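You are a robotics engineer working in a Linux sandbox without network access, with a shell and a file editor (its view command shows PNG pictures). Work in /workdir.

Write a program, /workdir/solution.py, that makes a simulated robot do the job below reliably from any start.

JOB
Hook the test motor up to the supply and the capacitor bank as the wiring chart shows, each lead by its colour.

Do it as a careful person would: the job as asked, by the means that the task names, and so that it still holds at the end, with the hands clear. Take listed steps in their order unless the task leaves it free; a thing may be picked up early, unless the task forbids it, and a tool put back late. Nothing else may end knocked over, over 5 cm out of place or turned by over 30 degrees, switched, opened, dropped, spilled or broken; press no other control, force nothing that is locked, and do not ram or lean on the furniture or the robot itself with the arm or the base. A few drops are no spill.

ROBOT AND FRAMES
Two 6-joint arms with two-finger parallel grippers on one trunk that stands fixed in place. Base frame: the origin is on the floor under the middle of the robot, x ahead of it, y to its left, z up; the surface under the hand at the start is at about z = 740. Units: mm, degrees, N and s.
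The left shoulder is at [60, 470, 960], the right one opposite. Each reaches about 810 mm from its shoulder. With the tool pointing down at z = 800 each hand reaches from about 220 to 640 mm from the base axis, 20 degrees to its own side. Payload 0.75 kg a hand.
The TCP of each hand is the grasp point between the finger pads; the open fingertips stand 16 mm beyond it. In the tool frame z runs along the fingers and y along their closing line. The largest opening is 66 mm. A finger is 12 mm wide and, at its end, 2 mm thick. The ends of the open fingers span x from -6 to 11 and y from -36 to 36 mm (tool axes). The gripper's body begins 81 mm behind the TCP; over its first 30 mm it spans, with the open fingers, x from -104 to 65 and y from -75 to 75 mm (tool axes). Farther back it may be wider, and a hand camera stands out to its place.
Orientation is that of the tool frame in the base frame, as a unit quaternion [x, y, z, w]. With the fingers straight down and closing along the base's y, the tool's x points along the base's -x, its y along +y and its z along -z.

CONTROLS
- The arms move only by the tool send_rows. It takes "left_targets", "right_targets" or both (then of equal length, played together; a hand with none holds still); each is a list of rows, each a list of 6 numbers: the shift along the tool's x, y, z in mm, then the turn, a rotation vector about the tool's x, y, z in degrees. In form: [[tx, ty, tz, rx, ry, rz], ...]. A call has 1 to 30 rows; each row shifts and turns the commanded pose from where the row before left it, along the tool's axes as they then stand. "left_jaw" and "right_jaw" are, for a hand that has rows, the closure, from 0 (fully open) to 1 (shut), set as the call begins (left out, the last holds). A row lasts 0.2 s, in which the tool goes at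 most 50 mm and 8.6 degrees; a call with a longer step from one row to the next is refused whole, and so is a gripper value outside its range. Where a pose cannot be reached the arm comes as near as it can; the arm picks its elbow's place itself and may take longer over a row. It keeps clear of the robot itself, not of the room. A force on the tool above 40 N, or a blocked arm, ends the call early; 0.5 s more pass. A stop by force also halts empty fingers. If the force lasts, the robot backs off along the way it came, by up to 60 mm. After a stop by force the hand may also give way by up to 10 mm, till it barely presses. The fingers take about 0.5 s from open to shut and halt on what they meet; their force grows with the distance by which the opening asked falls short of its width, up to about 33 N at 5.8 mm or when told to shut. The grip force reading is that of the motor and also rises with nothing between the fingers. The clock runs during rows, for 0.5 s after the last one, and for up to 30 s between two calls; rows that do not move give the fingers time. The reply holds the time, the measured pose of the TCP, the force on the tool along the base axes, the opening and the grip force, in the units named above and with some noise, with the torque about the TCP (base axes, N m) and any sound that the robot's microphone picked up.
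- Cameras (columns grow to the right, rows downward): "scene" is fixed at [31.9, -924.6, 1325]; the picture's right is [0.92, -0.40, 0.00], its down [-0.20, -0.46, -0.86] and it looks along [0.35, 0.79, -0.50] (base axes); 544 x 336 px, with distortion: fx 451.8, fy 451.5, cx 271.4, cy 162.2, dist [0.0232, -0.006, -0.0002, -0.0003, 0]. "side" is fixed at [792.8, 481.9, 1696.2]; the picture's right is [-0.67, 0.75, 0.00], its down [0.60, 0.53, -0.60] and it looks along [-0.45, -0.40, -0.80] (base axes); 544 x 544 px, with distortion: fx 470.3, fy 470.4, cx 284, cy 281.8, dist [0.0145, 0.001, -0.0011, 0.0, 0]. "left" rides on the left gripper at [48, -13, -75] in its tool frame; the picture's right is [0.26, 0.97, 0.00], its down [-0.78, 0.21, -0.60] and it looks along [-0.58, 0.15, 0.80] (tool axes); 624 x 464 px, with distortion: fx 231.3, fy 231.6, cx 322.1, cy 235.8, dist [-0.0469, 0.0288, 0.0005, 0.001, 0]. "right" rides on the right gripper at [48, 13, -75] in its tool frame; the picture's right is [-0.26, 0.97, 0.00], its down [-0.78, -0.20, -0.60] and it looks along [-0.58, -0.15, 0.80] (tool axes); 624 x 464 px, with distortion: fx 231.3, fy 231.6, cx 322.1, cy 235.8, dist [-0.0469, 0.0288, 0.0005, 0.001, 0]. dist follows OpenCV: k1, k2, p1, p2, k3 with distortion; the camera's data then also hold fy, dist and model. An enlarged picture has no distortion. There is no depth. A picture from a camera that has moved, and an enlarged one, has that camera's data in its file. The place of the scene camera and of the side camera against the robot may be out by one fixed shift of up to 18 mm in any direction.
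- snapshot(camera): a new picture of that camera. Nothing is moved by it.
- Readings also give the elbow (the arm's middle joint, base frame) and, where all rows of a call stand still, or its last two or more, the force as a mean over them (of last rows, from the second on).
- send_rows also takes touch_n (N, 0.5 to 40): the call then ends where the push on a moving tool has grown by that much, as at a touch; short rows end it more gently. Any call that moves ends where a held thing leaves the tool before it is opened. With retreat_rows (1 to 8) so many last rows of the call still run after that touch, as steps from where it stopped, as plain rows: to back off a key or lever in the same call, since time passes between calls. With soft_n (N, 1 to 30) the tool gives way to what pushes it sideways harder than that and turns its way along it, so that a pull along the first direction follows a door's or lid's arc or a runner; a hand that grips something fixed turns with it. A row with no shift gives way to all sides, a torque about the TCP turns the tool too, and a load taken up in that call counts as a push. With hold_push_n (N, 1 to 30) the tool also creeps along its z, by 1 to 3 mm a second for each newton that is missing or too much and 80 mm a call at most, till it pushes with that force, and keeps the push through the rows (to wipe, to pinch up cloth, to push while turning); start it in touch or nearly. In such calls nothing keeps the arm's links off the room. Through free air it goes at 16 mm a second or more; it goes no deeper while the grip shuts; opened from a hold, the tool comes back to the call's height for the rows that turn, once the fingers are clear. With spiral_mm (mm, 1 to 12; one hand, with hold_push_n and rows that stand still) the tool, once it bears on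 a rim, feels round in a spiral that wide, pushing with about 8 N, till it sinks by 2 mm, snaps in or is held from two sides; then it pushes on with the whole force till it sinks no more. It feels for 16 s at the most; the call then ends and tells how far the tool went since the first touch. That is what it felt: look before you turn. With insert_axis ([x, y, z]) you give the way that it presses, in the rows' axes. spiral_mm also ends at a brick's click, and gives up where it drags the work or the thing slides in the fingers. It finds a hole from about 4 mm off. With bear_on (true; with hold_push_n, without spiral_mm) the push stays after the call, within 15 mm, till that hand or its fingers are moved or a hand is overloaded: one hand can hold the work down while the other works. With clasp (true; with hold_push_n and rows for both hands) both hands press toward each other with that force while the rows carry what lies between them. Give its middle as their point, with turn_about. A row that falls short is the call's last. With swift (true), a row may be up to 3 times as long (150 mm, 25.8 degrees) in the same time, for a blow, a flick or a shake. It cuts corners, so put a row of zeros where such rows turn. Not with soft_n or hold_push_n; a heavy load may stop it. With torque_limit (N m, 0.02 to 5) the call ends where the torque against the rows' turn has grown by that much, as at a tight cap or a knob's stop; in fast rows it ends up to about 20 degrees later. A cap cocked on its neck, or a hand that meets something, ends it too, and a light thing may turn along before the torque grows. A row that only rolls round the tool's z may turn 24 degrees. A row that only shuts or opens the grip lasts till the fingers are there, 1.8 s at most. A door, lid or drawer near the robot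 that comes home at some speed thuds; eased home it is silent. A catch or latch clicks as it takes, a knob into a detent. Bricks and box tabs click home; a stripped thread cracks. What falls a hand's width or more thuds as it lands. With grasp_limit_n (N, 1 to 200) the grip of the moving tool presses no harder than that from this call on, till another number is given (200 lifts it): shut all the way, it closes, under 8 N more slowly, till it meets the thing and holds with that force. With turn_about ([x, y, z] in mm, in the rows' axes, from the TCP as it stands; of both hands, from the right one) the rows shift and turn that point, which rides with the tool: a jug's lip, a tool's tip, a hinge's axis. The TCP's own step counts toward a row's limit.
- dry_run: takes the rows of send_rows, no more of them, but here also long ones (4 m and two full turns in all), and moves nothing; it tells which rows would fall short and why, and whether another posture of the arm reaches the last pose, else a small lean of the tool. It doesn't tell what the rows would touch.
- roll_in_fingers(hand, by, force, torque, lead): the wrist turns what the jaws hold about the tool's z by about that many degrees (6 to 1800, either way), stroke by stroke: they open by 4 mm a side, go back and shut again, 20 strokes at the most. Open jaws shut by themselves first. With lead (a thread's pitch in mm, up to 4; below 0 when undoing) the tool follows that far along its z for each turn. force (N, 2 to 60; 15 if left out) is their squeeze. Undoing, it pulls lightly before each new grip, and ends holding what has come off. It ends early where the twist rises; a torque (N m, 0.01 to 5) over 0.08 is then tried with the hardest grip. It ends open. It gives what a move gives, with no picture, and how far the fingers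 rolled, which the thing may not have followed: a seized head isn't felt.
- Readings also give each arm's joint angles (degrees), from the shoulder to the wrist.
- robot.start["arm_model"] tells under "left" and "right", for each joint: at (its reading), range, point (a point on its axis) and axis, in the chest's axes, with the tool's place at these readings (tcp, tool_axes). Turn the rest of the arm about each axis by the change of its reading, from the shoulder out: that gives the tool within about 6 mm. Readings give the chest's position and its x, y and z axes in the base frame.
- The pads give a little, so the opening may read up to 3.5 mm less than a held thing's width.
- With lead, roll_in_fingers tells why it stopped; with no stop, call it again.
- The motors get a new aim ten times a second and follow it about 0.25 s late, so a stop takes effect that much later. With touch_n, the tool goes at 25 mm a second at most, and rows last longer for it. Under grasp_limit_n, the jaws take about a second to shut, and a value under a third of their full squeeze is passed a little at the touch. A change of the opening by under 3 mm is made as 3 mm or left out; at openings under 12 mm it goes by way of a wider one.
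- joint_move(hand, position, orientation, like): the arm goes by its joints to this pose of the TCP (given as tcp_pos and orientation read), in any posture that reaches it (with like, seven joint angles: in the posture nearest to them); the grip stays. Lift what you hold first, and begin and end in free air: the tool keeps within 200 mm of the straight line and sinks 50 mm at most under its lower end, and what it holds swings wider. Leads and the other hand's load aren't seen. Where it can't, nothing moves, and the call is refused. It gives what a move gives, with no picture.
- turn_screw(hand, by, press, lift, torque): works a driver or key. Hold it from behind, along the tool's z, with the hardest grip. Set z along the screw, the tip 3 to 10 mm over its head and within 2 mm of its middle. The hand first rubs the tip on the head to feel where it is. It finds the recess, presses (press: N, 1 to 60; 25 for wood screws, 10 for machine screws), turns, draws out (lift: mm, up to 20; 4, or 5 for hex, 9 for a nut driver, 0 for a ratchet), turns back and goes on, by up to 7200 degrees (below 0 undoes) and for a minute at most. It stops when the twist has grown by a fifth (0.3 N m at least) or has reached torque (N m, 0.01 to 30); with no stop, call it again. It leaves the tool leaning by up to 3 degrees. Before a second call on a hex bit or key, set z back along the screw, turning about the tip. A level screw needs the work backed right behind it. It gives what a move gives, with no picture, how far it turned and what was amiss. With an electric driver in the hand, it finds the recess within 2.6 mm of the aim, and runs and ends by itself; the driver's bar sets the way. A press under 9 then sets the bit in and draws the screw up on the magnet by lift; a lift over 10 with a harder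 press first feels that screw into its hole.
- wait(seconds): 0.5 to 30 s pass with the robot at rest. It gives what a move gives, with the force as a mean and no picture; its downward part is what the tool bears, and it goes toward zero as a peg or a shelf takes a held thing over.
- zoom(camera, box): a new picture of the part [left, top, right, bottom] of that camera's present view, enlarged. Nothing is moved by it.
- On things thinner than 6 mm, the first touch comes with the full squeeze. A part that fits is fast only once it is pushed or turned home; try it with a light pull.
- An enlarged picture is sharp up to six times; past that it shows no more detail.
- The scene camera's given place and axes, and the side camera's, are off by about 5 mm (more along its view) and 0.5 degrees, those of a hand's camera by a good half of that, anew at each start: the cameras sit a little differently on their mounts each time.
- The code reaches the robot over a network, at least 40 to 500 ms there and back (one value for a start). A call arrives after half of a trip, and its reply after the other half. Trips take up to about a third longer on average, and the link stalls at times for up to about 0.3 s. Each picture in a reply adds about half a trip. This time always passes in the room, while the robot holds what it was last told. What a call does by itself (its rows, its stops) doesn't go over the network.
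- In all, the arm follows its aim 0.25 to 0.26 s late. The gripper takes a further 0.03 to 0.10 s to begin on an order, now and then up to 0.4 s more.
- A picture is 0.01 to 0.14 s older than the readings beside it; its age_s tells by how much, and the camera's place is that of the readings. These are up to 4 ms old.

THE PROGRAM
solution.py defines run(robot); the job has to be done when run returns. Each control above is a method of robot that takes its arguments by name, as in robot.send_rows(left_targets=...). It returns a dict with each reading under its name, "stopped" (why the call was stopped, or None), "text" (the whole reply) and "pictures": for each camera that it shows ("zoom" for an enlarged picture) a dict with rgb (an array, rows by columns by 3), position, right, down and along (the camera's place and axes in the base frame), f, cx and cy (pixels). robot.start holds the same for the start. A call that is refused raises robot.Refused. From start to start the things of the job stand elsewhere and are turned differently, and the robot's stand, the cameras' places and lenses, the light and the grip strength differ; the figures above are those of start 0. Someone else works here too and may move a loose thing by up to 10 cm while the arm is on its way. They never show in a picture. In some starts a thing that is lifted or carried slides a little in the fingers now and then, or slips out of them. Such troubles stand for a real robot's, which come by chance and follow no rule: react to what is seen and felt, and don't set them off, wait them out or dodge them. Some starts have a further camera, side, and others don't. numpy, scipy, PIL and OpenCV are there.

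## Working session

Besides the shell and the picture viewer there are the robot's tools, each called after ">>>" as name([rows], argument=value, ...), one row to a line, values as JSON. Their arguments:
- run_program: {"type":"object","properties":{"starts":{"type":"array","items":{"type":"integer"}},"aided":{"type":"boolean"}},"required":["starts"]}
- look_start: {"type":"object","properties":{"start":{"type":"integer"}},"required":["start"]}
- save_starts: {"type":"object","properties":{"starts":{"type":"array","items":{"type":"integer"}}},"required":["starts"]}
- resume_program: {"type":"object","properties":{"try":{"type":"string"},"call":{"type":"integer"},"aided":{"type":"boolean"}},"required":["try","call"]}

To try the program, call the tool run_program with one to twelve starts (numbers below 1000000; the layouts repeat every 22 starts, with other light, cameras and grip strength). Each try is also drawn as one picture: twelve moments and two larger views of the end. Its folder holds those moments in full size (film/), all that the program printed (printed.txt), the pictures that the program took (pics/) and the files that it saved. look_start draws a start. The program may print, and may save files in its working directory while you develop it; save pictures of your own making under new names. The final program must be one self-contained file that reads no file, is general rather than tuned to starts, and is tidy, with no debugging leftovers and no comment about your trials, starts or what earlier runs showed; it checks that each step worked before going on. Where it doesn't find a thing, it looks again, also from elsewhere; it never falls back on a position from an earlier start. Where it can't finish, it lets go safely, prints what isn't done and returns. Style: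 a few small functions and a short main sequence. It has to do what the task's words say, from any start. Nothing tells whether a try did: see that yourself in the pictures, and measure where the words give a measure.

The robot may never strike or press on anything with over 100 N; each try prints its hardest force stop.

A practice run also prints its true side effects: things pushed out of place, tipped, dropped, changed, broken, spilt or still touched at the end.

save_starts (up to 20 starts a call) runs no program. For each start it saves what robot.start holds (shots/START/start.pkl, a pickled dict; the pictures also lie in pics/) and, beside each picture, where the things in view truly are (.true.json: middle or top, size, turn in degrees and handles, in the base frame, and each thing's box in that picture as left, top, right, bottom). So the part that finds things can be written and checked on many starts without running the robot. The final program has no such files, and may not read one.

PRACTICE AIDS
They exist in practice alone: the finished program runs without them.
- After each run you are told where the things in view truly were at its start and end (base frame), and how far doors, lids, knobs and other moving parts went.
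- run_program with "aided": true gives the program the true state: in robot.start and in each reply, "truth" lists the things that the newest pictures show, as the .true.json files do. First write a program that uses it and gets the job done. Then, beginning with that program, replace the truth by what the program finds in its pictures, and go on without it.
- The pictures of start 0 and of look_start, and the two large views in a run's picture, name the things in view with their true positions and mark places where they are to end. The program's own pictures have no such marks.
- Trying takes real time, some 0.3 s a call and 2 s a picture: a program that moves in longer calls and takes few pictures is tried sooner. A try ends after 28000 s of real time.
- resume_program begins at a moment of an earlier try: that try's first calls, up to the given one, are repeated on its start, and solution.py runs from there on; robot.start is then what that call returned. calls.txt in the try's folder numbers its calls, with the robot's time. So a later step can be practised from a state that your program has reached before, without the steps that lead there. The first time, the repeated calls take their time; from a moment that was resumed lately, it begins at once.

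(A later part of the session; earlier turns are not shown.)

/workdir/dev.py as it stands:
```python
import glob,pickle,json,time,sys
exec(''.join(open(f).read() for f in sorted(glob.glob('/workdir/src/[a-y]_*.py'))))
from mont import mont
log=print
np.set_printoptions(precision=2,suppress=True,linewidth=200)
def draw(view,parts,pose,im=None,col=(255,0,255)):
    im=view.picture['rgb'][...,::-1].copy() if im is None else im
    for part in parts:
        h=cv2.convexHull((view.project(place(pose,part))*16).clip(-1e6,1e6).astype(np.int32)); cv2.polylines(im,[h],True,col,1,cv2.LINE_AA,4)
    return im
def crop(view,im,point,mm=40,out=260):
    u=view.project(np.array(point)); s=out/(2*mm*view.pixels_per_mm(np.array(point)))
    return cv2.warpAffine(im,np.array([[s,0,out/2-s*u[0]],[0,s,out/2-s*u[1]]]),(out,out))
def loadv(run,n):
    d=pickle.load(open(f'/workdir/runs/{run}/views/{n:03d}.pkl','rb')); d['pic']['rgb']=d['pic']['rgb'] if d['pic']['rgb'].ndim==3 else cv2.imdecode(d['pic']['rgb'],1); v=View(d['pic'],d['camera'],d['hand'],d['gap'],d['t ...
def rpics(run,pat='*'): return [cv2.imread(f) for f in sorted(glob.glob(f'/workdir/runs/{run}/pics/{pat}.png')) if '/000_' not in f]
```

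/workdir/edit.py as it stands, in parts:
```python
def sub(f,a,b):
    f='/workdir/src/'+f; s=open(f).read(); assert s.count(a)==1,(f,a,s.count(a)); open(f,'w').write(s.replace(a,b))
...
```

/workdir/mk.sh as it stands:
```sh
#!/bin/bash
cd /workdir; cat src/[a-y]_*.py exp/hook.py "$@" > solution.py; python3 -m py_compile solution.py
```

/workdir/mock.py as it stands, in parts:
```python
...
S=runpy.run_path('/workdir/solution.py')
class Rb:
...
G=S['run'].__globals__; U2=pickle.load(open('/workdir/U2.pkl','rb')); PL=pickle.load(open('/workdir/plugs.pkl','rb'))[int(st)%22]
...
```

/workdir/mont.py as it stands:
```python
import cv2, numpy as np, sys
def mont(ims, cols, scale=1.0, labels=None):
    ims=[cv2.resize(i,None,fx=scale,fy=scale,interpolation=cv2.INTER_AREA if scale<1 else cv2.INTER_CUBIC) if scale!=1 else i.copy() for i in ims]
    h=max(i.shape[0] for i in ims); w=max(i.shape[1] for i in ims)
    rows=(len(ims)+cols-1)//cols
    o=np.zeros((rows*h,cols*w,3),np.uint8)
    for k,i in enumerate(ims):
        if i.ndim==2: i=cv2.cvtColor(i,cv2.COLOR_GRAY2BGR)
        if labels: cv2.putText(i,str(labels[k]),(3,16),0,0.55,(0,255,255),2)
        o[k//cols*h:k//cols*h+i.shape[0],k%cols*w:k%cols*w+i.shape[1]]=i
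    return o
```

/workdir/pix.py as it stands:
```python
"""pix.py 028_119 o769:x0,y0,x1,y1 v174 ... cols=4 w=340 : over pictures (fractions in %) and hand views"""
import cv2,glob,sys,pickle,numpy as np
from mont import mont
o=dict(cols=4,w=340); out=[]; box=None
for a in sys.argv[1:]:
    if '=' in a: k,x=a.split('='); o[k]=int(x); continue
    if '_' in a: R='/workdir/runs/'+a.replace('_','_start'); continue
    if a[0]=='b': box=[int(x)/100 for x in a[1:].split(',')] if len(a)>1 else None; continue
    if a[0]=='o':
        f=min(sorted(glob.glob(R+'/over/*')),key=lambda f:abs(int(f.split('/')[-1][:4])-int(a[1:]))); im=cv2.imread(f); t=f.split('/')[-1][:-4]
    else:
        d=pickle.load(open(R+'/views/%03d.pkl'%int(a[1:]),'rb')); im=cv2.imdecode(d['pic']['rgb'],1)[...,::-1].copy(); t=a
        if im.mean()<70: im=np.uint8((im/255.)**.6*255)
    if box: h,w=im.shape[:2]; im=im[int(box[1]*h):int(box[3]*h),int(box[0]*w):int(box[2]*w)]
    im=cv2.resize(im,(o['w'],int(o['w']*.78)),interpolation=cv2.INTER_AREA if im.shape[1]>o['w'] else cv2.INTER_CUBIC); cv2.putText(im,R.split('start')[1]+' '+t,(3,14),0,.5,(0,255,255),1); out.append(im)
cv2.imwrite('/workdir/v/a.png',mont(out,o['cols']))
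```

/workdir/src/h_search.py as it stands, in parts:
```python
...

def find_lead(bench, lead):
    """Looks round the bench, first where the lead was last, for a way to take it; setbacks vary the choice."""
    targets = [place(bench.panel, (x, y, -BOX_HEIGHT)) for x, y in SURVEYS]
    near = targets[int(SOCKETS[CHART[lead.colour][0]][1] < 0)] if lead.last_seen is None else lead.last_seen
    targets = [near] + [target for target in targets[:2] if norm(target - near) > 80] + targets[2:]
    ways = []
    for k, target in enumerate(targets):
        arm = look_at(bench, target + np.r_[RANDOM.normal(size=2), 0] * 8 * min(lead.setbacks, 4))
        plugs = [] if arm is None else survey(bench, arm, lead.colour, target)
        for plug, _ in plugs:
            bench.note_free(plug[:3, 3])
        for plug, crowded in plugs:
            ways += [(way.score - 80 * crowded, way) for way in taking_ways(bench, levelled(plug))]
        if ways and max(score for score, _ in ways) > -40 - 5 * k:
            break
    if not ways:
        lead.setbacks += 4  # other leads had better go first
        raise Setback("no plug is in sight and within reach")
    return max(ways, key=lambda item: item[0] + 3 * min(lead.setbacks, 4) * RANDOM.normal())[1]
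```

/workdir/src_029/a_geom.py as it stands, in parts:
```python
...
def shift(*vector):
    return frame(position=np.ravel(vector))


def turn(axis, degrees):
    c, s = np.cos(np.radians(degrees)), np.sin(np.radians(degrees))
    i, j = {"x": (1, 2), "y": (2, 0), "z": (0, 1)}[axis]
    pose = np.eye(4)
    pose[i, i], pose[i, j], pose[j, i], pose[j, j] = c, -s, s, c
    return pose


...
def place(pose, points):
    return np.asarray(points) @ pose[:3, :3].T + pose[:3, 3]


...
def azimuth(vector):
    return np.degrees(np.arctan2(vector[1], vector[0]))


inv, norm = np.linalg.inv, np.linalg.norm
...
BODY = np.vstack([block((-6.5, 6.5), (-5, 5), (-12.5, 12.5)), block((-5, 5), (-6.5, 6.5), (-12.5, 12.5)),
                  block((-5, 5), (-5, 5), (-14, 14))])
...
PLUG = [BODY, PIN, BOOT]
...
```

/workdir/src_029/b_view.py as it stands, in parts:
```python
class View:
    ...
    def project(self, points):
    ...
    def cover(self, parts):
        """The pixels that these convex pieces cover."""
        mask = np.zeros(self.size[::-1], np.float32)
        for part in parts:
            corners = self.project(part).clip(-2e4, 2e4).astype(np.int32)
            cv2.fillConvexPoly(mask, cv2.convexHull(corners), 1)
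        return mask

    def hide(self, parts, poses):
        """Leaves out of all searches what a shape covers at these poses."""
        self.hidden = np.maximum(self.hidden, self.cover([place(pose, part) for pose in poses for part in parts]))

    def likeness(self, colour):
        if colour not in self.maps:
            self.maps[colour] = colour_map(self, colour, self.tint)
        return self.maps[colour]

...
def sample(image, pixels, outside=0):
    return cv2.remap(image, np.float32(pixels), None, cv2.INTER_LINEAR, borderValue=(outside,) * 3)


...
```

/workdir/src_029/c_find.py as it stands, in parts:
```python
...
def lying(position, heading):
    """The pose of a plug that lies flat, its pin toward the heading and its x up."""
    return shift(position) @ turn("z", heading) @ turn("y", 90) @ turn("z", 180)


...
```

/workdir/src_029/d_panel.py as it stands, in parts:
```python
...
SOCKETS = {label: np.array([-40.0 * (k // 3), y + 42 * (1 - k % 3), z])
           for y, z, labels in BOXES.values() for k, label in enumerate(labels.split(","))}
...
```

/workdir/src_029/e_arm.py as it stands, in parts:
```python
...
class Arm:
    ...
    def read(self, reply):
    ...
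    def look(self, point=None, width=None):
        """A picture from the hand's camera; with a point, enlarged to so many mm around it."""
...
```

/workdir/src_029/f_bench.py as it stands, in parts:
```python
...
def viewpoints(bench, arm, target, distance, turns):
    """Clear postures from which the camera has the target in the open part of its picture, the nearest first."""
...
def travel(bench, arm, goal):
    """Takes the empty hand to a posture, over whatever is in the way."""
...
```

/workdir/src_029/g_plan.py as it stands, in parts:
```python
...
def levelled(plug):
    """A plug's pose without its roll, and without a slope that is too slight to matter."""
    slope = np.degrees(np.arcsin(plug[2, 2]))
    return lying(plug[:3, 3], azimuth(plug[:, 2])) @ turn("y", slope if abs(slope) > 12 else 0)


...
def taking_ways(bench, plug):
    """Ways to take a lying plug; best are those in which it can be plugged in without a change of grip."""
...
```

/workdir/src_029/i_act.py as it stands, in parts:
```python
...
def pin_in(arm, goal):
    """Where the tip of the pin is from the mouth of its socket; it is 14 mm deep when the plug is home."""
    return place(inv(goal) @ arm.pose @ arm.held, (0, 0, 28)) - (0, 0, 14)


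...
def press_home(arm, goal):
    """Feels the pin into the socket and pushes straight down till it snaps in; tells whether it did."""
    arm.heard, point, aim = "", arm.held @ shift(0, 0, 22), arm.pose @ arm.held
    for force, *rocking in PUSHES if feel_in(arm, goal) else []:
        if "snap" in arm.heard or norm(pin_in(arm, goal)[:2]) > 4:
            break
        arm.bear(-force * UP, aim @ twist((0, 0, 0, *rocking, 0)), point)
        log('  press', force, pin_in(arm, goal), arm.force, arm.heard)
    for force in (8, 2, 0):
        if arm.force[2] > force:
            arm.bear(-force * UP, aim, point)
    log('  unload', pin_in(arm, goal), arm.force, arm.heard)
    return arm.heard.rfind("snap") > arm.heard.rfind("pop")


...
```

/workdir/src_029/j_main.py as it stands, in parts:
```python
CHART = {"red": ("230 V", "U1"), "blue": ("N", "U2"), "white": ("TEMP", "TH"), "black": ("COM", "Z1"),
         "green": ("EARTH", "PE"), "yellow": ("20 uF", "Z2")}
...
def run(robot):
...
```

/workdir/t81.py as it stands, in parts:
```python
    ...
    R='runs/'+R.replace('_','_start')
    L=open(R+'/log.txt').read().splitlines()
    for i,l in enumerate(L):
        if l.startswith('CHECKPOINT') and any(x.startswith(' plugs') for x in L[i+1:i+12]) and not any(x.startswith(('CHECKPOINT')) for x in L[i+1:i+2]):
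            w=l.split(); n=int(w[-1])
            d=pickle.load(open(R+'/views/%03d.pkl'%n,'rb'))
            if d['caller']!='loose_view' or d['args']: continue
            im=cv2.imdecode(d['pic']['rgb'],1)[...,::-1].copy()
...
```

```bash
cd /workdir; cat > t82.py <<'E'
from dev import *
import re
def pinned(view, colour, plug, dbg=None):
    labels, _ = ndimage.label(view.likeness(colour) > 0.3, np.ones((3, 3)))
    middle = view.project(plug[:3, 3])
    label = (labels * view.cover([place(plug, BODY)])).max()
    leg = np.argwhere((labels == label) & (labels > 0))[:, ::-1]
    if not len(leg): return 0
    end = leg[norm(leg - middle, axis=1).argmax()]
    others = np.max([view.likeness(other) for other in CHART if other != colour], axis=0)
    if dbg is not None: dbg.append((leg,end))
    return sample(cv2.blur(others, (7, 7)), end[None,None]).item()
out=[]
for R in sys.argv[1:]:
    R=R.replace('_','_start'); L=open('runs/'+R+'/log.txt').read().splitlines()
    for i,l in enumerate(L):
        if l.startswith('CHECKPOINT'): col=l.split()[1]; n=int(l.split()[-1])
        if l.startswith(' plugs'):
            while True:
                v=loadv(R,n); n+=1
                if v.d['caller']=='loose_view' and not v.d['args']: break
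            ps=re.findall(r'array\(\[([^\]]*)\]\), (-?\d+)',l)
            if not ps: continue
            v.hide(PLUG,[v.d['panel']@shift(SOCKETS[s])@turn('z',y)@turn('y',180)@shift(0,0,-14) for s,y in v.d['filled'].items()])
            im=v.picture['rgb'][...,::-1].copy(); r=[]
            for p,a in ps:
                plug=lying(place(v.d['panel'],np.array(p.replace(',',' ').split(),float)),int(a)); dbg=[]
                r.append(round(pinned(v,col,plug,dbg),2))
                for leg,end in dbg: cv2.circle(im,tuple(map(int,end)),8,(255,0,255),1); cv2.putText(im,str(r[-1]),tuple(map(int,v.project(plug[:3,3])+8)),0,.5,(255,0,255),1)
            print(R,v.n,col,r)
            if max(r)>0.08:
                cv2.putText(im,R[9:]+' v%d '%v.n+col,(3,14),0,.5,(0,255,255),1); out.append(im[:330,:])
cv2.imwrite('v/a.png',mont(out[:15],3)); print(len(out))
E
python3 t82.py 029_139 029_135 029_141 029_148 028_117 028_119 028_120 028_122 028_124 028_126 028_127 028_111 2>&1 | awk '{print}' | grep -v "\[0.0\]\|\[0.0, 0.0\]"
```

```text
029_start139 73 blue [0.23, 0.54]
029_start139 99 white [0.33, 0.09]
029_start139 117 white [0.04]
029_start139 222 yellow [0.24, 0.36]
029_start139 249 yellow [0.35, 0.35]
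029_start139 275 green [0.03]
029_start135 47 blue [0.35]
029_start135 73 red [0.02, 0.02]
029_start135 139 green [0.01, 0.36]
029_start135 198 white [0.03, 0.03]
029_start141 42 blue [0.39, 0.34]
029_start141 114 white [0.07, 0.05]
029_start141 143 green [0.0, 0.04]
029_start148 49 blue [0.52, 0.37]
029_start148 92 yellow [0.23, 0.0]
029_start148 153 white [0.21, 0.21]
028_start117 19 red [0.0, 0.01]
028_start117 68 blue [0.24]
028_start117 91 white [0.08, 0.14]
028_start117 106 white [0.14, 0.1]
028_start117 122 white [0.04, 0.17]
028_start117 138 yellow [0.18]
028_start117 181 green [0.02]
028_start117 248 white [0.61]
028_start117 321 white [0.06]
028_start117 334 white [0.03]
028_start117 339 white [0.32]
028_start117 365 white [0.32]
028_start117 377 white [0.85]
028_start117 388 white [0.08]
028_start117 398 white [0.68, 0.21]
028_start117 821 white [0.3]
028_start117 965 white [0.96]
028_start117 1101 white [0.5]
028_start117 1122 white [0.21]
028_start117 1153 yellow [0.0, 0.1]
028_start119 48 red [0.01]
028_start119 81 blue [0.37, 0.36]
028_start119 148 white [0.07, 0.03]
028_start119 178 green [0.38, 0.37]
028_start120 66 black [0.12, 0.0]
028_start120 90 blue [0.33]
028_start120 117 white [0.03, 0.11]
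028_start122 17 red [0.02, 0.35]
028_start122 38 blue [0.65, 0.68]
028_start122 59 black [0.48]
028_start122 93 black [0.09, 0.15]
028_start122 124 white [0.01, 0.2]
028_start122 148 green [0.03, 0.0]
028_start124 17 red [0.01, 0.01]
028_start124 90 black [0.01, 0.0]
028_start124 102 black [0.07]
028_start124 110 black [0.12]
028_start124 144 blue [0.23, 0.24]
028_start124 166 white [0.48, 0.44]
028_start124 213 green [0.0, 0.03]
028_start126 45 blue [0.51, 0.45]
028_start126 66 red [0.0, 0.01]
028_start126 88 yellow [0.0, 0.17]
028_start126 142 white [0.04, 0.02]
028_start127 17 red [0.16, 0.0]
028_start127 48 blue [0.6, 0.62]
028_start127 117 black [0.05, 0.0]
028_start127 171 black [0.0, 0.37]
028_start127 187 white [0.54]
028_start127 214 white [0.69, 0.67]
028_start127 275 yellow [0.26, 0.18]
028_start127 433 yellow [0.27, 0.11]
028_start111 45 blue [0.24, 0.3]
028_start111 66 red [0.17]
028_start111 141 white [0.04, 0.11]
50
```

View /workdir/v/a.png

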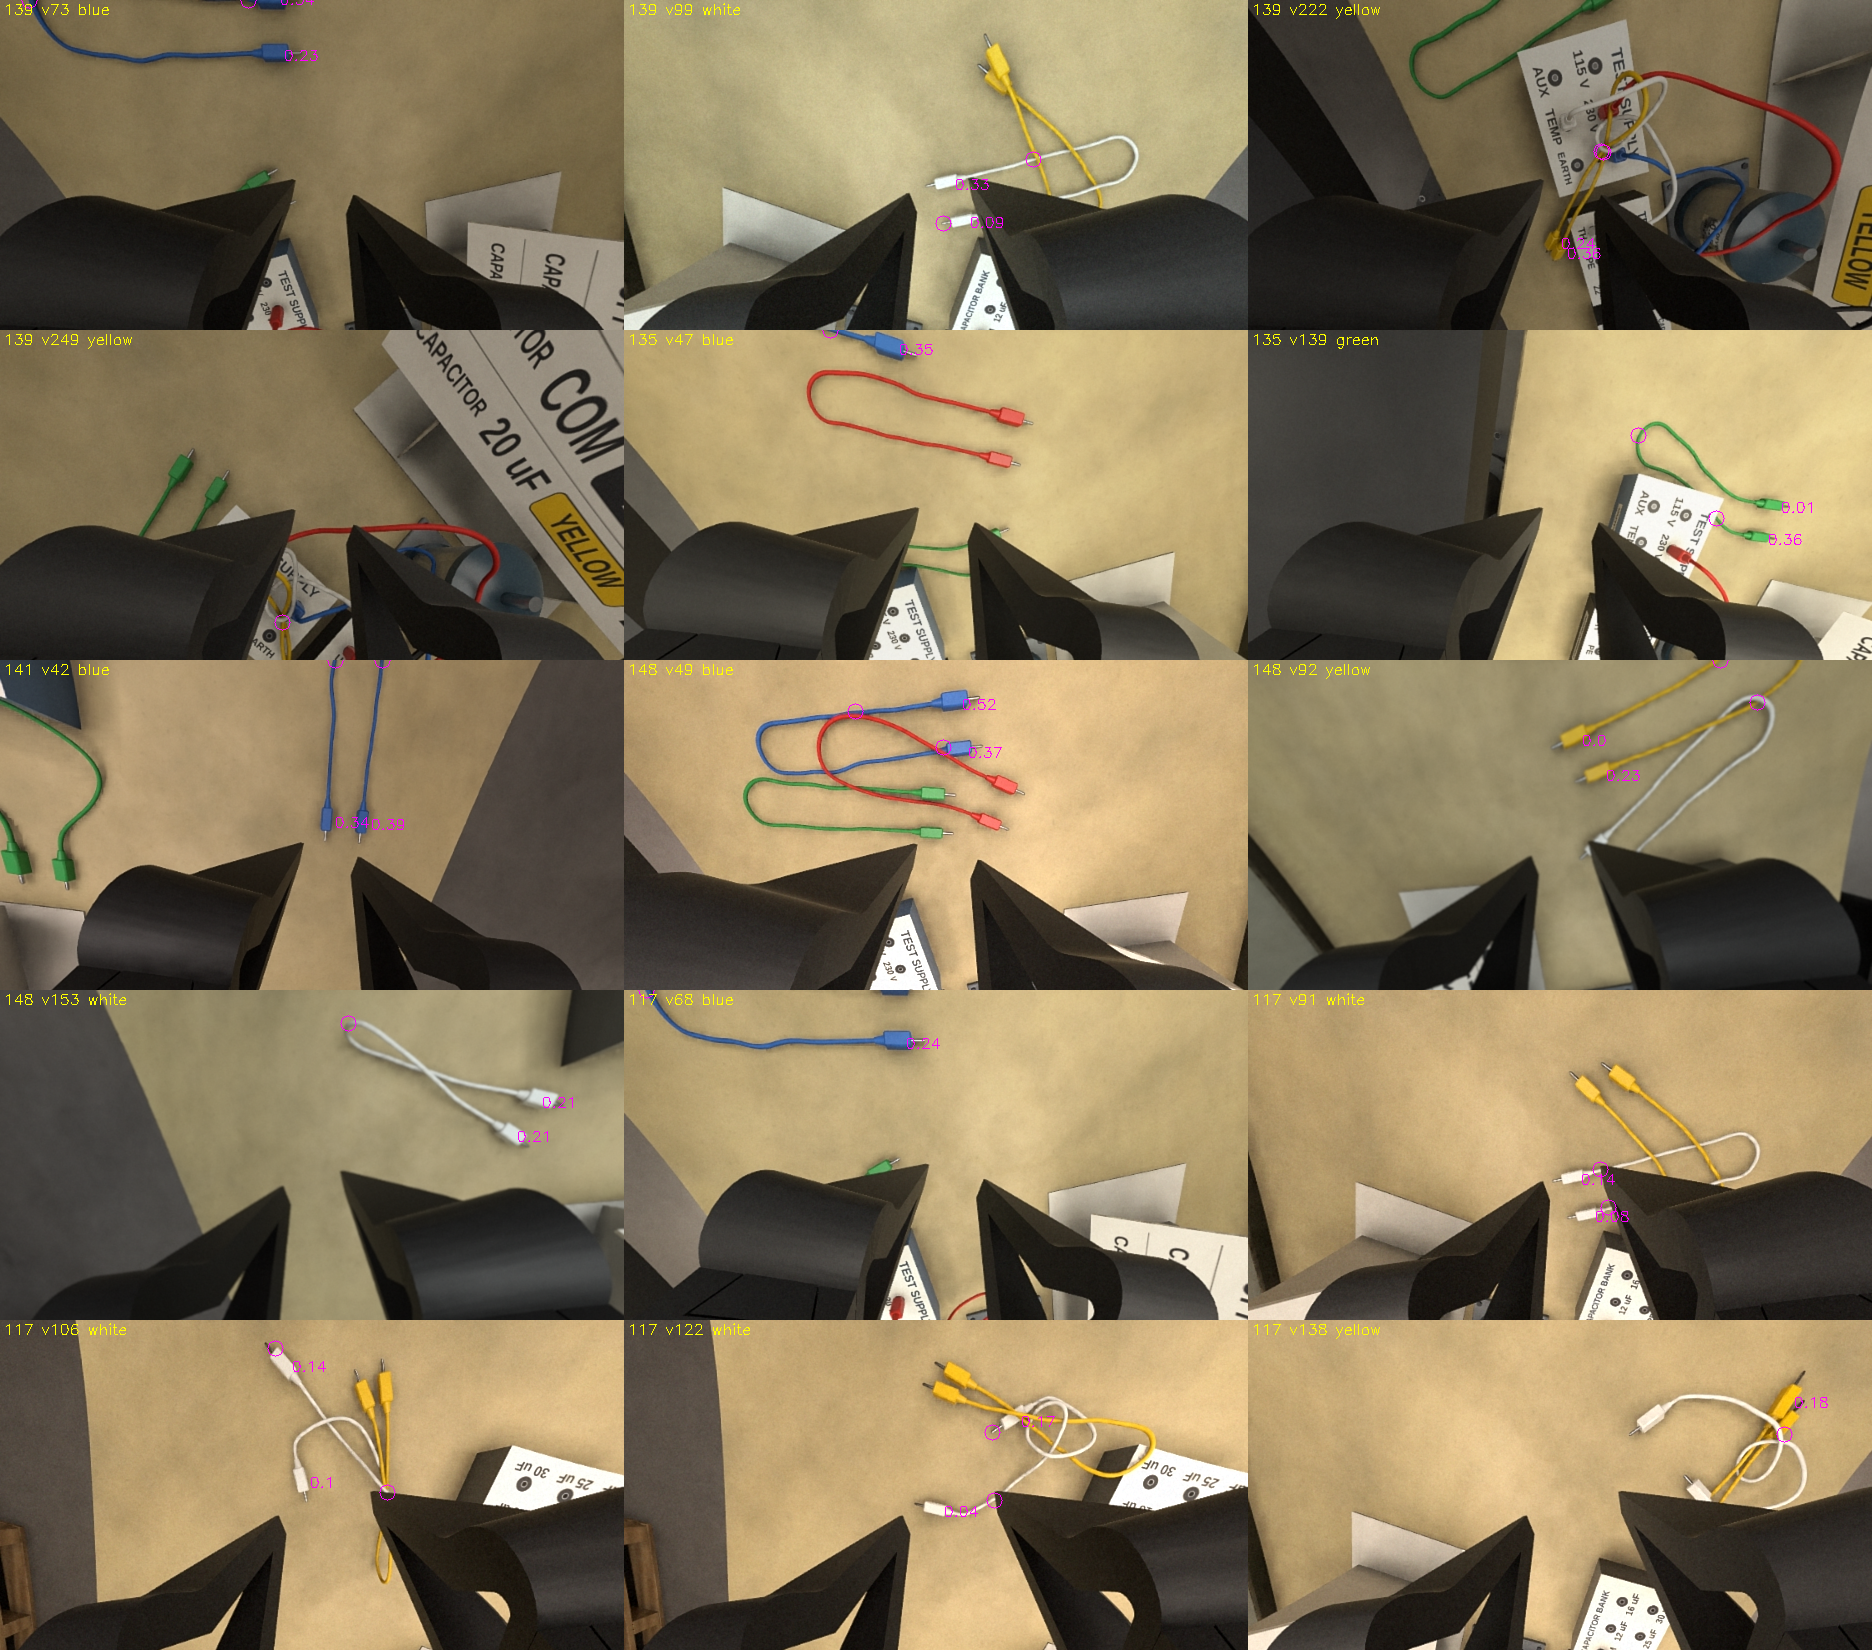

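```bash
cd /workdir; awk '/call 614/,/call 789/' runs/029_start139/log.txt | grep -v "^  \.\." | cut -c1-170 | head -60; python3 pix.py cols=4 w=420 029_139 v169 v170 v171 v172 v173 v174 v175 v176 v177 v178 v179 v180
```

```text
CHECKPOINT yellow call 614 clock 1187.6 view 148
 plugs []
 plugs []
 plugs []
 plugs []
    lying yellow [155, 161] [376.5  61.7 771.9] -148.37 tilt 3.66 score 0.91 [0.1 0.2 0.3] 0.42 0.01
    lying yellow [155, 161] [380.9  66.2 778.1] -146.11 tilt 0.83 score 0.81 [0.1 0.8 0.3] 0.46 0.06
 plugs []
 plugs []
 plugs []
 plugs []
 plugs []
 plugs []
 plugs []
    lying yellow [178, 184] [351.4  30.1 749.1] -130.85 tilt -14.01 score 1.13 [0.4 0.1 0.3] 1.0 0.0
    lying yellow [178, 184] [352.1  31.5 752.5] -130.24 tilt -17.05 score 1.13 [0.4 0.1 0.3] 1.0 0.0
    lying yellow [178, 184] [353.   10.3 755. ] -127.19 tilt -4.8 score 1.13 [0.1 0.  0.4] 0.83 0.0
    lying yellow [178, 184] [352.9   8.3 743.6] -128.49 tilt -6.79 score 1.11 [0.3 0.  0.3] 0.94 0.0
    lying yellow [178, 184] [353.4  34.1 760.4] -129.03 tilt -15.3 score 1.11 [0.3 0.1 0.3] 0.99 0.0
    lying yellow [178, 184] [355.6  18.2 757.2] -109.88 tilt -11.38 score 1.1 [0.2 0.  0.3] 0.97 0.0
    lying yellow [179, 185] [353.3  11.5 756.1] -127.19 tilt -6.27 score 1.13 [0.2 0.  0.3] 0.86 0.0
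    lying yellow [179, 185] [351.9  31.7 753.8] -129.68 tilt -18.51 score 1.11 [0.4 0.2 0.4] 1.0 0.0
    lying yellow [179, 185] [351.4  30.6 749.8] -130.01 tilt -12.0 score 1.11 [0.3 0.2 0.4] 0.99 0.0
    lying yellow [179, 185] [353.    9.6 745.5] -126.34 tilt -11.13 score 1.11 [0.2 0.  0.3] 0.95 0.0
    lying yellow [179, 185] [357.6  18.2 760.3] -126.86 tilt -10.2 score 1.1 [0.2 0.1 0.3] 0.94 0.0
    lying yellow [179, 185] [353.4  34.2 761.2] -129.24 tilt -11.34 score 1.09 [0.4 0.2 0.2] 0.97 0.0
    lying yellow [180, 186] [358.9  25.  763.4] -100.64 tilt 0.47 score 1.14 [0.2 0.5 0.2] 0.97 0.0
    lying yellow [180, 186] [349.5  25.8 748.6] 78.47 tilt 1.63 score 1.12 [0.  0.3 0.3] 0.96 0.0
    lying yellow [180, 186] [352.8  13.4 754.2] -74.84 tilt 2.21 score 1.12 [0.1 0.  0.1] 0.9 0.0
    lying yellow [180, 186] [360.6  26.6 769.4] -98.59 tilt -0.54 score 1.12 [0.2 0.2 0.1] 0.94 0.0
    lying yellow [180, 186] [362.5  27.  777.1] -98.62 tilt -7.72 score 1.05 [0.2 0.1 0.1] 0.88 0.0
    lying yellow [180, 186] [363.5  28.4 780. ] -100.29 tilt -16.58 score 0.95 [0.2 0.2 0.3] 0.88 0.0
 plugs []
    lying yellow [188, 192] [351.1  16.4 752.4] -84.54 tilt 0.24 score 1.2 [0.2 0.3 0.1] 0.98 0.0
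    lying yellow [188, 192] [355.5  11.5 760.5] -120.68 tilt -22.14 score 1.18 [0.3 0.3 0.4] 0.97 0.0
    lying yellow [188, 192] [350.2  19.  747.7] -86.68 tilt 1.31 score 1.17 [0.3 0.2 0.1] 0.99 0.0
    lying yellow [188, 192] [358.1  10.2 766.6] -112.04 tilt -12.56 score 1.11 [0.2 0.4 0.2] 0.98 0.0
    lying yellow [188, 192] [360.9  35.5 764.1] 93.96 tilt 8.86 score 1.11 [0.1 0.  0.2] 0.85 0.0
    lying yellow [188, 192] [358.2   9.6 774. ] -114.4 tilt -6.39 score 1.08 [0.2 0.4 0.3] 0.93 0.0
    lying yellow [189, 193] [354.7  16.1 753.7] -108.46 tilt -11.29 score 1.2 [0.2 0.6 0.2] 1.0 0.0
    lying yellow [189, 193] [356.1  10.5 762. ] -119.68 tilt -20.91 score 1.18 [0.2 0.4 0.3] 0.98 0.0
    lying yellow [189, 193] [350.6  17.1 750.7] -85.42 tilt -1.8 score 1.17 [0.2 0.4 0.1] 0.98 0.0
    lying yellow [189, 193] [358.6  11.1 767.7] -112.07 tilt -11.13 score 1.1 [0.2 0.2 0.2] 0.99 0.0
    lying yellow [189, 193] [358.3  11.5 773.1] -116.95 tilt -9.22 score 1.1 [0.2 0.2 0.3] 0.94 0.0
    lying yellow [189, 193] [361.2  38.6 763.3] 98.38 tilt 0.19 score 1.03 [0.1 0.  0.3] 0.76 0.0
    lying yellow [190, 194] [358.   13.8 765.8] -108.6 tilt -6.89 score 1.21 [0.2 0.4 0.1] 0.99 0.0
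    lying yellow [190, 194] [355.1  15.2 754.8] -107.76 tilt -9.91 score 1.2 [0.2 0.7 0.2] 1.0 0.0
    lying yellow [190, 194] [355.2  12.  760.2] -122.53 tilt -24.31 score 1.2 [0.4 0.4 0.3] 0.97 0.0
    lying yellow [190, 194] [350.4  16.9 750.8] -83.81 tilt -0.26 score 1.17 [0.2 0.3 0.1] 0.98 0.0
    lying yellow [190, 194] [360.2  12.9 775.1] -110.59 tilt 0.79 score 1.17 [0.1 0.3 0.5] 0.96 0.0
    lying yellow [190, 194] [360.9  38.5 762.5] 98.93 tilt -1.14 score 1.02 [0.1 0.  0.3] 0.8 0.0
 plugs []
 setback no plug is in sight and within reach
CHECKPOINT yellow call 701 clock 1318.6 view 195
 plugs []
 plugs []
 plugs []
 plugs []
    lying yellow [200, 205] [360.4  29.9 752.8] 112.5 tilt 7.52 score 1.06 [0.1 0.2 0.2] 0.94 0.0
    lying yellow [200, 205] [357.7  34.2 761.9] 113.79 tilt 9.96 score 1.04 [0.1 0.1 0.3] 0.93 0.0
```

View /workdir/v/a.png

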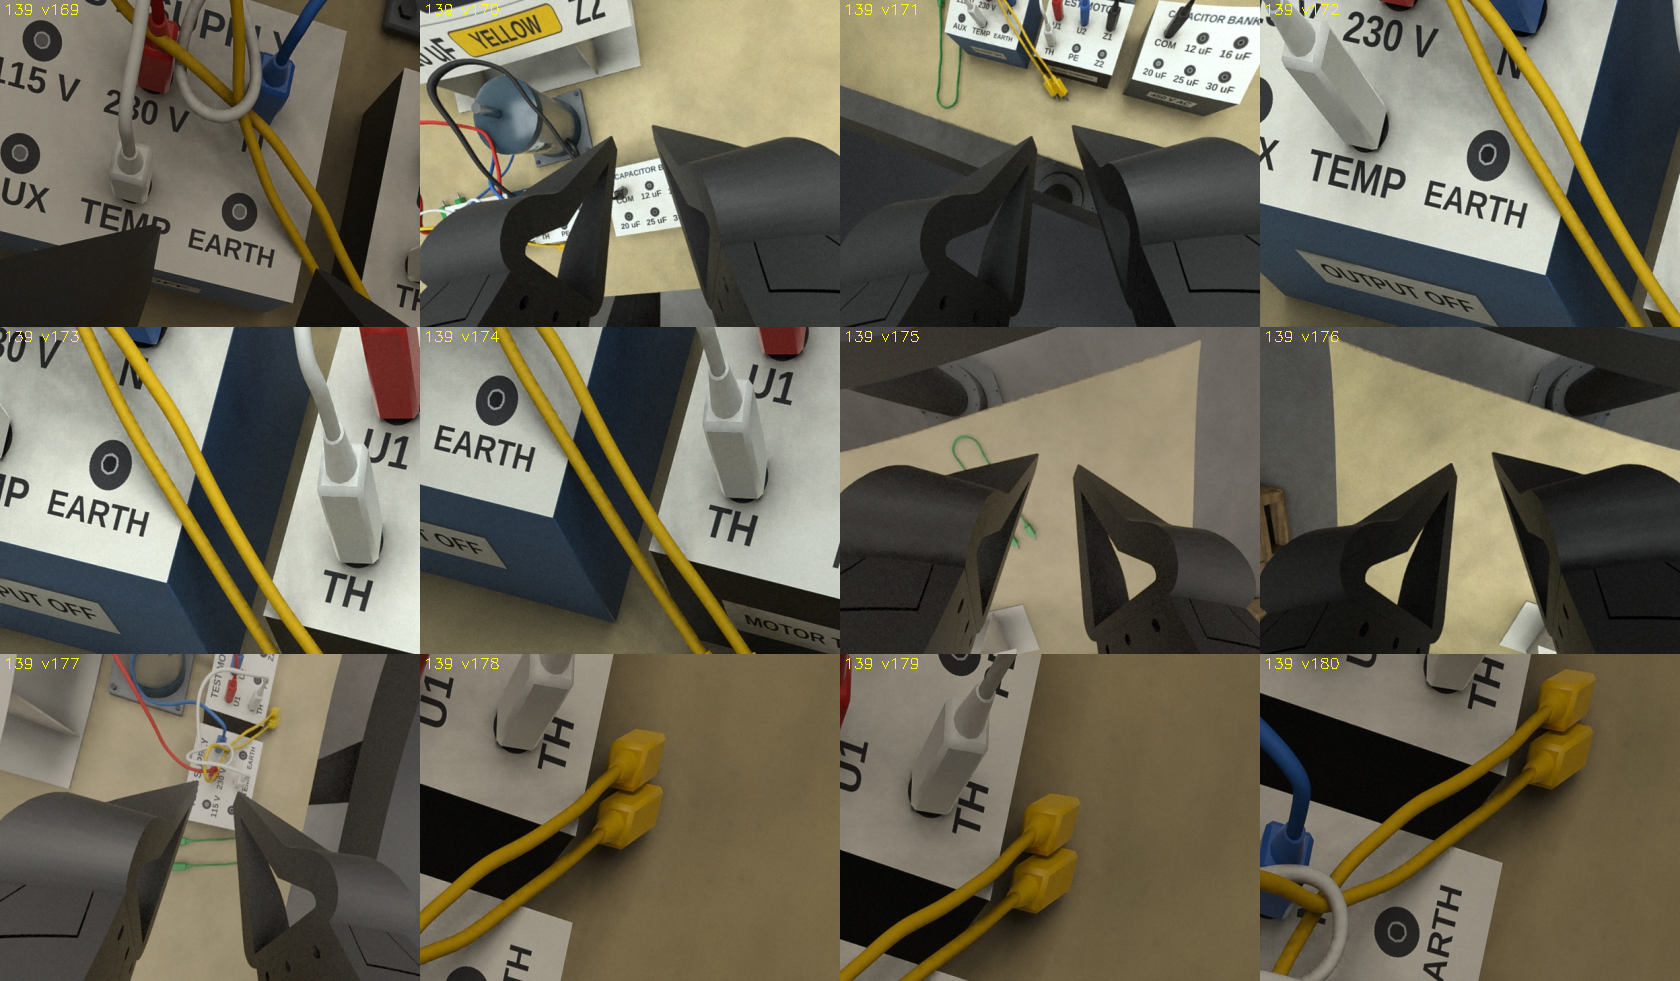

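```bash
cd /workdir; python3 - <<'E'
from edit import *
sub('h_search.py','''def find_lead(bench, lead):''','''def free_runs(bench, arm, colour, plugs):
    """How far the cord runs from each plug before it goes under something, as a share of the longest such run.

    A lead that is woven round another comes free if it is lifted by its upper leg, and winds round it if by the lower.
    """
    headings = azimuth(plugs[0][:, 1]) + np.array([0, 180, -30, 30, 150, 210])
    middle = np.mean([place(plug, (0, 0, -90)) for plug in plugs], axis=0)
    for q in viewpoints(bench, arm, middle, 300, product(headings, (18, 35)))[:1]:
        travel(bench, arm, q)
    view = arm.look()
    labels, _ = ndimage.label(view.likeness(colour) > 0.3, np.ones((3, 3)))
    runs = np.array([np.isin(labels[labels > 0], labels[view.cover([place(plug, BODY)]) > 0]).sum() + 1 for plug in plugs])
    log(' runs', view.n, runs)
    return runs / runs.max()


def find_lead(bench, lead):''')
sub('h_search.py','''    targets = [near] + [target for target in targets[:2] if norm(target - near) > 80] + targets[2:]
''','''    targets = [near] + sorted((target for target in targets if norm(target - near) > 60), key=lambda target: norm(target - near))
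''')
sub('h_search.py','''        for plug, crowded in plugs:
            ways += [(way.score - 80 * crowded, way) for way in taking_ways(bench, levelled(plug))]
''','''        runs = free_runs(bench, arm, lead.colour, [plug for plug, _ in plugs]) if len(plugs) > 1 else [1]
        for (plug, crowded), run_share in zip(plugs, runs):
            ways += [(way.score - 80 * crowded - 20 * (1 - run_share), way) for way in taking_ways(bench, levelled(plug))]
''')
sub('i_act.py','''        if "snap" in arm.heard or norm(pin_in(arm, goal)[:2]) > 4:
''','''        if (force > 20 and "snap" in arm.heard) or norm(pin_in(arm, goal)[:2]) > 4:
''')
E
cat mock.py | head -150; cat brief.py
```

```text
"""kinematic stand-in: python3 mock.py [start]; runs solution.py in /tmp/mock"""
import pickle,runpy,os,sys,numpy as np
from scipy.spatial.transform import Rotation
st=sys.argv[1] if len(sys.argv)>1 else '0'
os.makedirs('/tmp/mock'+st,exist_ok=True); os.chdir('/tmp/mock'+st)
S=runpy.run_path('/workdir/solution.py')
class Rb:
    class Refused(Exception): pass
    def __init__(s):
        s.start=pickle.load(open(f'/workdir/shots/{st}/start.pkl','rb')); s.arms={n:S['Arm'].__new__(S['Arm']) for n in('left','right')}; [S['_ainit'](a,s,n) for n,a in s.arms.items()]; s.r={k:v for k,v in s.start.items() if k!='pictures'}; s.n=0
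    def rep(s):
        s.n+=1
        for n,a in s.arms.items():
            q=a.command+S['SAG']; T=a.chain(q); a.joints=q
            s.r.update({n+'_tcp_pos':T[:3,3].tolist(),n+'_orientation':Rotation.from_matrix(T[:3,:3]).as_quat().tolist(),n+'_joint angles':np.insert(q,2,0).tolist(),n+'_finger_gap':a.gap,n+'_mean force':[0,0,0]})
        return dict(s.r,stopped=None,text="")
    def send_rows(s,**k):
        for n,a in s.arms.items():
            if n+'_jaw' in k: a.gap=max(66*(1-k[n+'_jaw']),11.9)
            R=k.get(n+'_targets',[]); assert len(R)<=30
            for r in R:
                assert np.linalg.norm(r[:3])<=50 and np.linalg.norm(r[3:])<=8.6,r
                a.command=a.toward(a.chain(a.command)@S['twist'](r),a.command)
        return s.rep()
    def wait(s,seconds): return s.rep()
    def joint_move(s,hand,position,orientation,like):
        s.arms[hand].command=np.delete(like,2); return s.rep()
    def snapshot(s,camera):
        p=dict(s.start['pictures'][camera])
        if camera in s.arms:
            c=s.arms[camera].pose@s.arms[camera].mount; p.update(position=c[:3,3],right=c[:3,0],down=c[:3,1],along=c[:3,2])
        return dict(pictures={camera:p})
    def zoom(s,camera,box): return dict(pictures={'zoom':s.snapshot(camera)['pictures'][camera]})
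    def wait(s,seconds): return s.rep()
G=S['run'].__globals__; U2=pickle.load(open('/workdir/U2.pkl','rb')); PL=pickle.load(open('/workdir/plugs.pkl','rb'))[int(st)%22]
def gb(b):
    b.panel=G['shift'](*U2[int(st)%22][:2],788)
    for a in b.arms.values(): a.tint=np.zeros(3); a.swing(G['home'](a))
G['get_bearings']=gb; del G['CHART']['yellow']
G['spot_lying']=lambda v,c,m,r,f:[(1.4,p) for k,p in PL if k==c and np.abs(p[:2,3]-m[:2]).max()<r]
G['measure_lying']=lambda v,c,s,g,*a:g
G['overview']=G['side_view']=lambda t='':None
G['fit_shape']=lambda v,parts,g,*a,**k:(g,np.ones(len(parts)))
HANG=float(sys.argv[2]) if len(sys.argv)>2 else 459
FAIL=float(sys.argv[3]) if len(sys.argv)>3 else 0
KINK=float(sys.argv[4]) if len(sys.argv)>4 else 0; TW={}
rng=np.random.default_rng(int(st)); shift,place,inv,norm=G['shift'],G['place'],G['inv'],G['norm']
def mh(v,c,g,d):
    b=G['_state']['bench']; top=max((a for a in b.arms.values() if a.held is not None),key=lambda a:a.pose[2,3]); p=G['hanging'](b.other(top),place(top.pose@top.held,(-18,0,-40))-(0,0,HANG-40))@G['twist']((0,0,0,*(np.random.default_rng([int(st),len(c),ord(c[0]),ord(c[2]),top.side+1]).normal(size=3)*(KINK/4,KINK,KINK/4)))) if d[0]>10 else g; TW.clear(); TW['on']=1; return p,2.0
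G['measure_hanging']=mh
G['fit_held']=lambda v,m:(m,2.0)
_b=G['Arm'].bear
def bear(s,f,*a): r=_b(s,f*0.02,*a); s.heard='snap'*int(rng.random()>FAIL) if s.heard=='' and f[2]<-10 else s.heard; s.heard+=' '; return r
G['Arm'].bear=bear
G['feel_in']=lambda a,g:True
def draw_out(a,g): a.move(a.displaced(a.joints,28*G['UP'])); return True
G['draw_out']=draw_out
G['fit_panel']=lambda v,p:(p,np.ones(18)*(sys._getframe(1).f_code.co_name=='sight_socket' and rng.random()>.25))
worst={}
def note(k,v):
    f=sys._getframe(); names=[]
    while f: names.append(f.f_code.co_name); f=f.f_back
    who=[n for n in names if n in('roll_over','change_places','carry_over','hand_over','catch','present','unplug','plug_in','lift_clear','pick','advance','put_down','lay','withdraw','inspect','survey','find_lead')]
    key=(k,'/'.join(who[:2])); worst[key]=min(worst.get(key,1e9),v)
def watch(rb):
    b=G['_state']['bench']
    if b is None or b.panel is None or not hasattr(b,'leads'): return
    f=sys._getframe(); lead=None
    while f and lead is None: lead=f.f_locals.get('lead'); f=f.f_back
    P={n:a.chain(a.command+S['SAG']) for n,a in rb.arms.items()}
    H=[place(P[n],G['hand_points'](a.gap)) for n,a in rb.arms.items()]
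    note('hands',norm(H[0][:,None]-H[1][None],axis=2).min())
    for n,a in rb.arms.items(): note('room',b.room(P[n],a.gap)); note('elbow',161-(a.command+S['SAG'])[2])
    if lead is None: return
    ends=[P[n]@a.held for n,a in b.arms.items() if a.held is not None]+[G['seated'](b,s) for s in G['CHART'][lead.colour] if s in b.filled]
    if len(ends)==2:
        e=[place(p,(0,0,-24)) for p in ends]; d=e[1]-e[0]; L=norm(d)
        bend=sum(8*(t-np.sin(t)) for t in (np.arccos(np.clip(-ends[0][:3,2]@d/L,-1,1)),np.arccos(np.clip(ends[1][:3,2]@d/L,-1,1))))
        note('slack',HANG-48-L-bend)
        if 'on' in TW:
            E=sorted([(n,P[n]@a.held) for n,a in b.arms.items() if a.held is not None]+[(a.name,G['seated'](b,s,b.filled[s])) for a,s in G['share_out'](b,G['CHART'][lead.colour]).items() if s in b.filled],key=lambda e:e[0]); A,B=E[0][1],E[1][1]
            t=np.linspace(0,1,60)[:,None]; h=max(HANG-48-L,0)*0.8+20; a0,b0=e if False else (place(A,(0,0,-24)),place(B,(0,0,-24)))
            c=(1-t)**3*a0+3*t*(1-t)**2*(a0-A[:3,2]*h+(10,0,0))+3*t*t*(1-t)*(b0-B[:3,2]*h+(10,0,0))+t**3*b0
            T=G['unit'](np.vstack([-A[:3,2],np.diff(c,axis=0),B[:3,2]])); x=A[:3,0]
            for u,w in zip(T,T[1:]): x=x-(x@w)/(1+u@w+1e-9)*(u+w)
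            ang=np.degrees(np.arctan2(x@B[:3,1],x@B[:3,0]))
            if 'a' not in TW: TW['0']=TW['a']=ang
            TW['a']+=G['wrap'](ang-TW['a']); TW['last']=round(TW['a']-TW['0'])
            if b.filled.keys()>=set(G['CHART'][lead.colour]) and 'said' not in TW: TW['said']=1; print(lead.colour,'twist',TW['last'],end='; ')
_sr=Rb.send_rows
def sr(s,**k):
    n=max(len(k.get(h+'_targets',[])) for h in s.arms)
    for i in range(0,n,2):
        r=_sr(s,**{a:(v[i:i+2] if a.endswith('targets') else v) for a,v in k.items()}); s.n-=1; watch(s)
    s.n+=1; return r
Rb.send_rows=sr
r=Rb(); S['run'](r); print('mock done',st,r.n,'; '.join(f'{k[0]} {k[1]} {v:.0f}' for k,v in sorted(worst.items()) if v<{'hands':50,'room':0,'slack':30,'elbow':2}[k[0]]))
"""brief.py 028_117 [from to]: one line per checkpoint"""
import sys,re
r=sys.argv[1].replace('_','_start'); a,b=(int(sys.argv[2]),int(sys.argv[3])) if len(sys.argv)>2 else (0,1e9); cur=None; out=[]
for l in open(f'/workdir/runs/{r}/log.txt'):
    w=l.split(); n=[float(x) for x in re.findall(r'-?\d+\.?\d*',l.replace('float32',''))]
    if l.startswith('CHECKPOINT'): cur=[int(w[3]),f'{w[3]}/v{w[7]} {w[1]}:']; out.append(cur)
    elif cur is None: continue
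    elif w[0]=='plugs': cur.append('p%d'%l.count('array'))
    elif w[0]=='plan': cur.append('plan %.0f %s %d/%d/%d'%(n[0],w[2][0],*n[1:4]))
    elif w[0]=='awkward': cur.append('aw%.0f/%.0f'%tuple(n[1:3]))
    elif w[0]=='catch' and n[0]==90: cur.append('ROUND')
    elif w[0]=='carry' and cur[-1].startswith('rim'): cur.append('drape')
    elif w[0]=='hang': cur.append('hang%.0f'%n[0])
    elif w[0]=='upstream': cur.append('try')
    elif w[0]=='sweep' and cur[-1]!='sweep': cur.append('sweep')
    elif w[0]=='aim' and n[-1]<0.94: cur.append('rim%.2f'%n[-1])
    elif w[0]=='seated': cur.append(' '.join(w[1:]).replace('True','OK'))
    elif w[0]=='setback': cur.append('SB '+' '.join(w[1:7]))
    elif w[0]=='flipped': cur.append('FLIP')
    elif w[0]=='pull' and cur[-1]!='pull': cur.append('pull')
    elif w[0]=='!!' and 'sank' not in l: cur.append('!!'+('force' if 'force' in l else 'blocked' if 'blocked' in l else l[20:50])+'@'+w[-1])
    elif w[0]=='inspect': cur.append('insp')
line=''
for c in out:
    if a<=c[0]<=b:
        s=' '.join(c[1:])
        if len(line)+len(s)>170: print(line); line=''
        line+=s+' | '
print(line)
```

```bash
cd /workdir; ./mk.sh
sed -e 's/^r=Rb(); S.*$//' mock.py > mock2.py; cat >> mock2.py <<'E'
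_fr=G['free_runs']
def fr(b,a,c,pl):
    r=_fr(b,a,c,pl); v=a.look()
    print(c,[''.join('.' if G['sample'](v.hidden,v.project(place(p,[[(0,0,-d)]])),1).item()<0.5 else 'X' for d in range(0,220,20)) for p in pl],a.gap); return r*0+1
G['free_runs']=fr
G['pick']=lambda b,c,w:[b.filled.__setitem__(s,0) for s in G['CHART'][c]] and G['send_home'](b,w.arm)
r=Rb(); S['run'](r)
E
for s in 7 0 2 5 13 18; do echo L$s; python3 mock2.py $s 2>&1 | tail -6 ; done
```

```text
L7
red ['...........', '...........'] 66.0
black ['..........X', '...........'] 66.0
blue ['...........', '...........'] 66.0
white ['...........', '...........'] 66.0
green ['...........', '..........X'] 66.0
L0
black ['...........', '...........'] 66.0
blue ['...........', '...........'] 66.0
red ['...........', '...........'] 66.0
white ['...........', '...........'] 66.0
green ['...........', '...........'] 66.0
L2
red ['...........', '...........'] 66.0
blue ['...........', '...........'] 66.0
black ['..........X', '...........'] 66.0
white ['........X..', '...........'] 66.0
green ['...........', '..........X'] 66.0
L5
black ['...........', '...........'] 65.9
blue ['...........', '...........'] 65.9
red ['...........', '...........'] 65.9
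white ['..........X', '...........'] 65.9
green ['...........', '..........X'] 65.9
L13
red ['...........', '...........'] 65.9
blue ['...........', '..........X'] 65.9
black ['..........X', '...........'] 65.9
white ['..........X', '...........'] 65.9
green ['...........', '...........'] 65.9
L18
black ['...........', '...........'] 65.9
blue ['...........', '..........X'] 65.9
red ['...........', '...........'] 65.9
white ['...XXXXXXXX', '..XXXXXXXXX'] 65.9
green ['...........', '..........X'] 65.9
```

```bash
cd /workdir; python3 mock.py 7 2>&1 | tail -3 | cut -c1-400; cp -r src src_030
```

```text
red twist -77; black twist 77; blue twist -86; white twist 86; green twist -68; mock done 7 461 slack roll_over/hand_over 23
```

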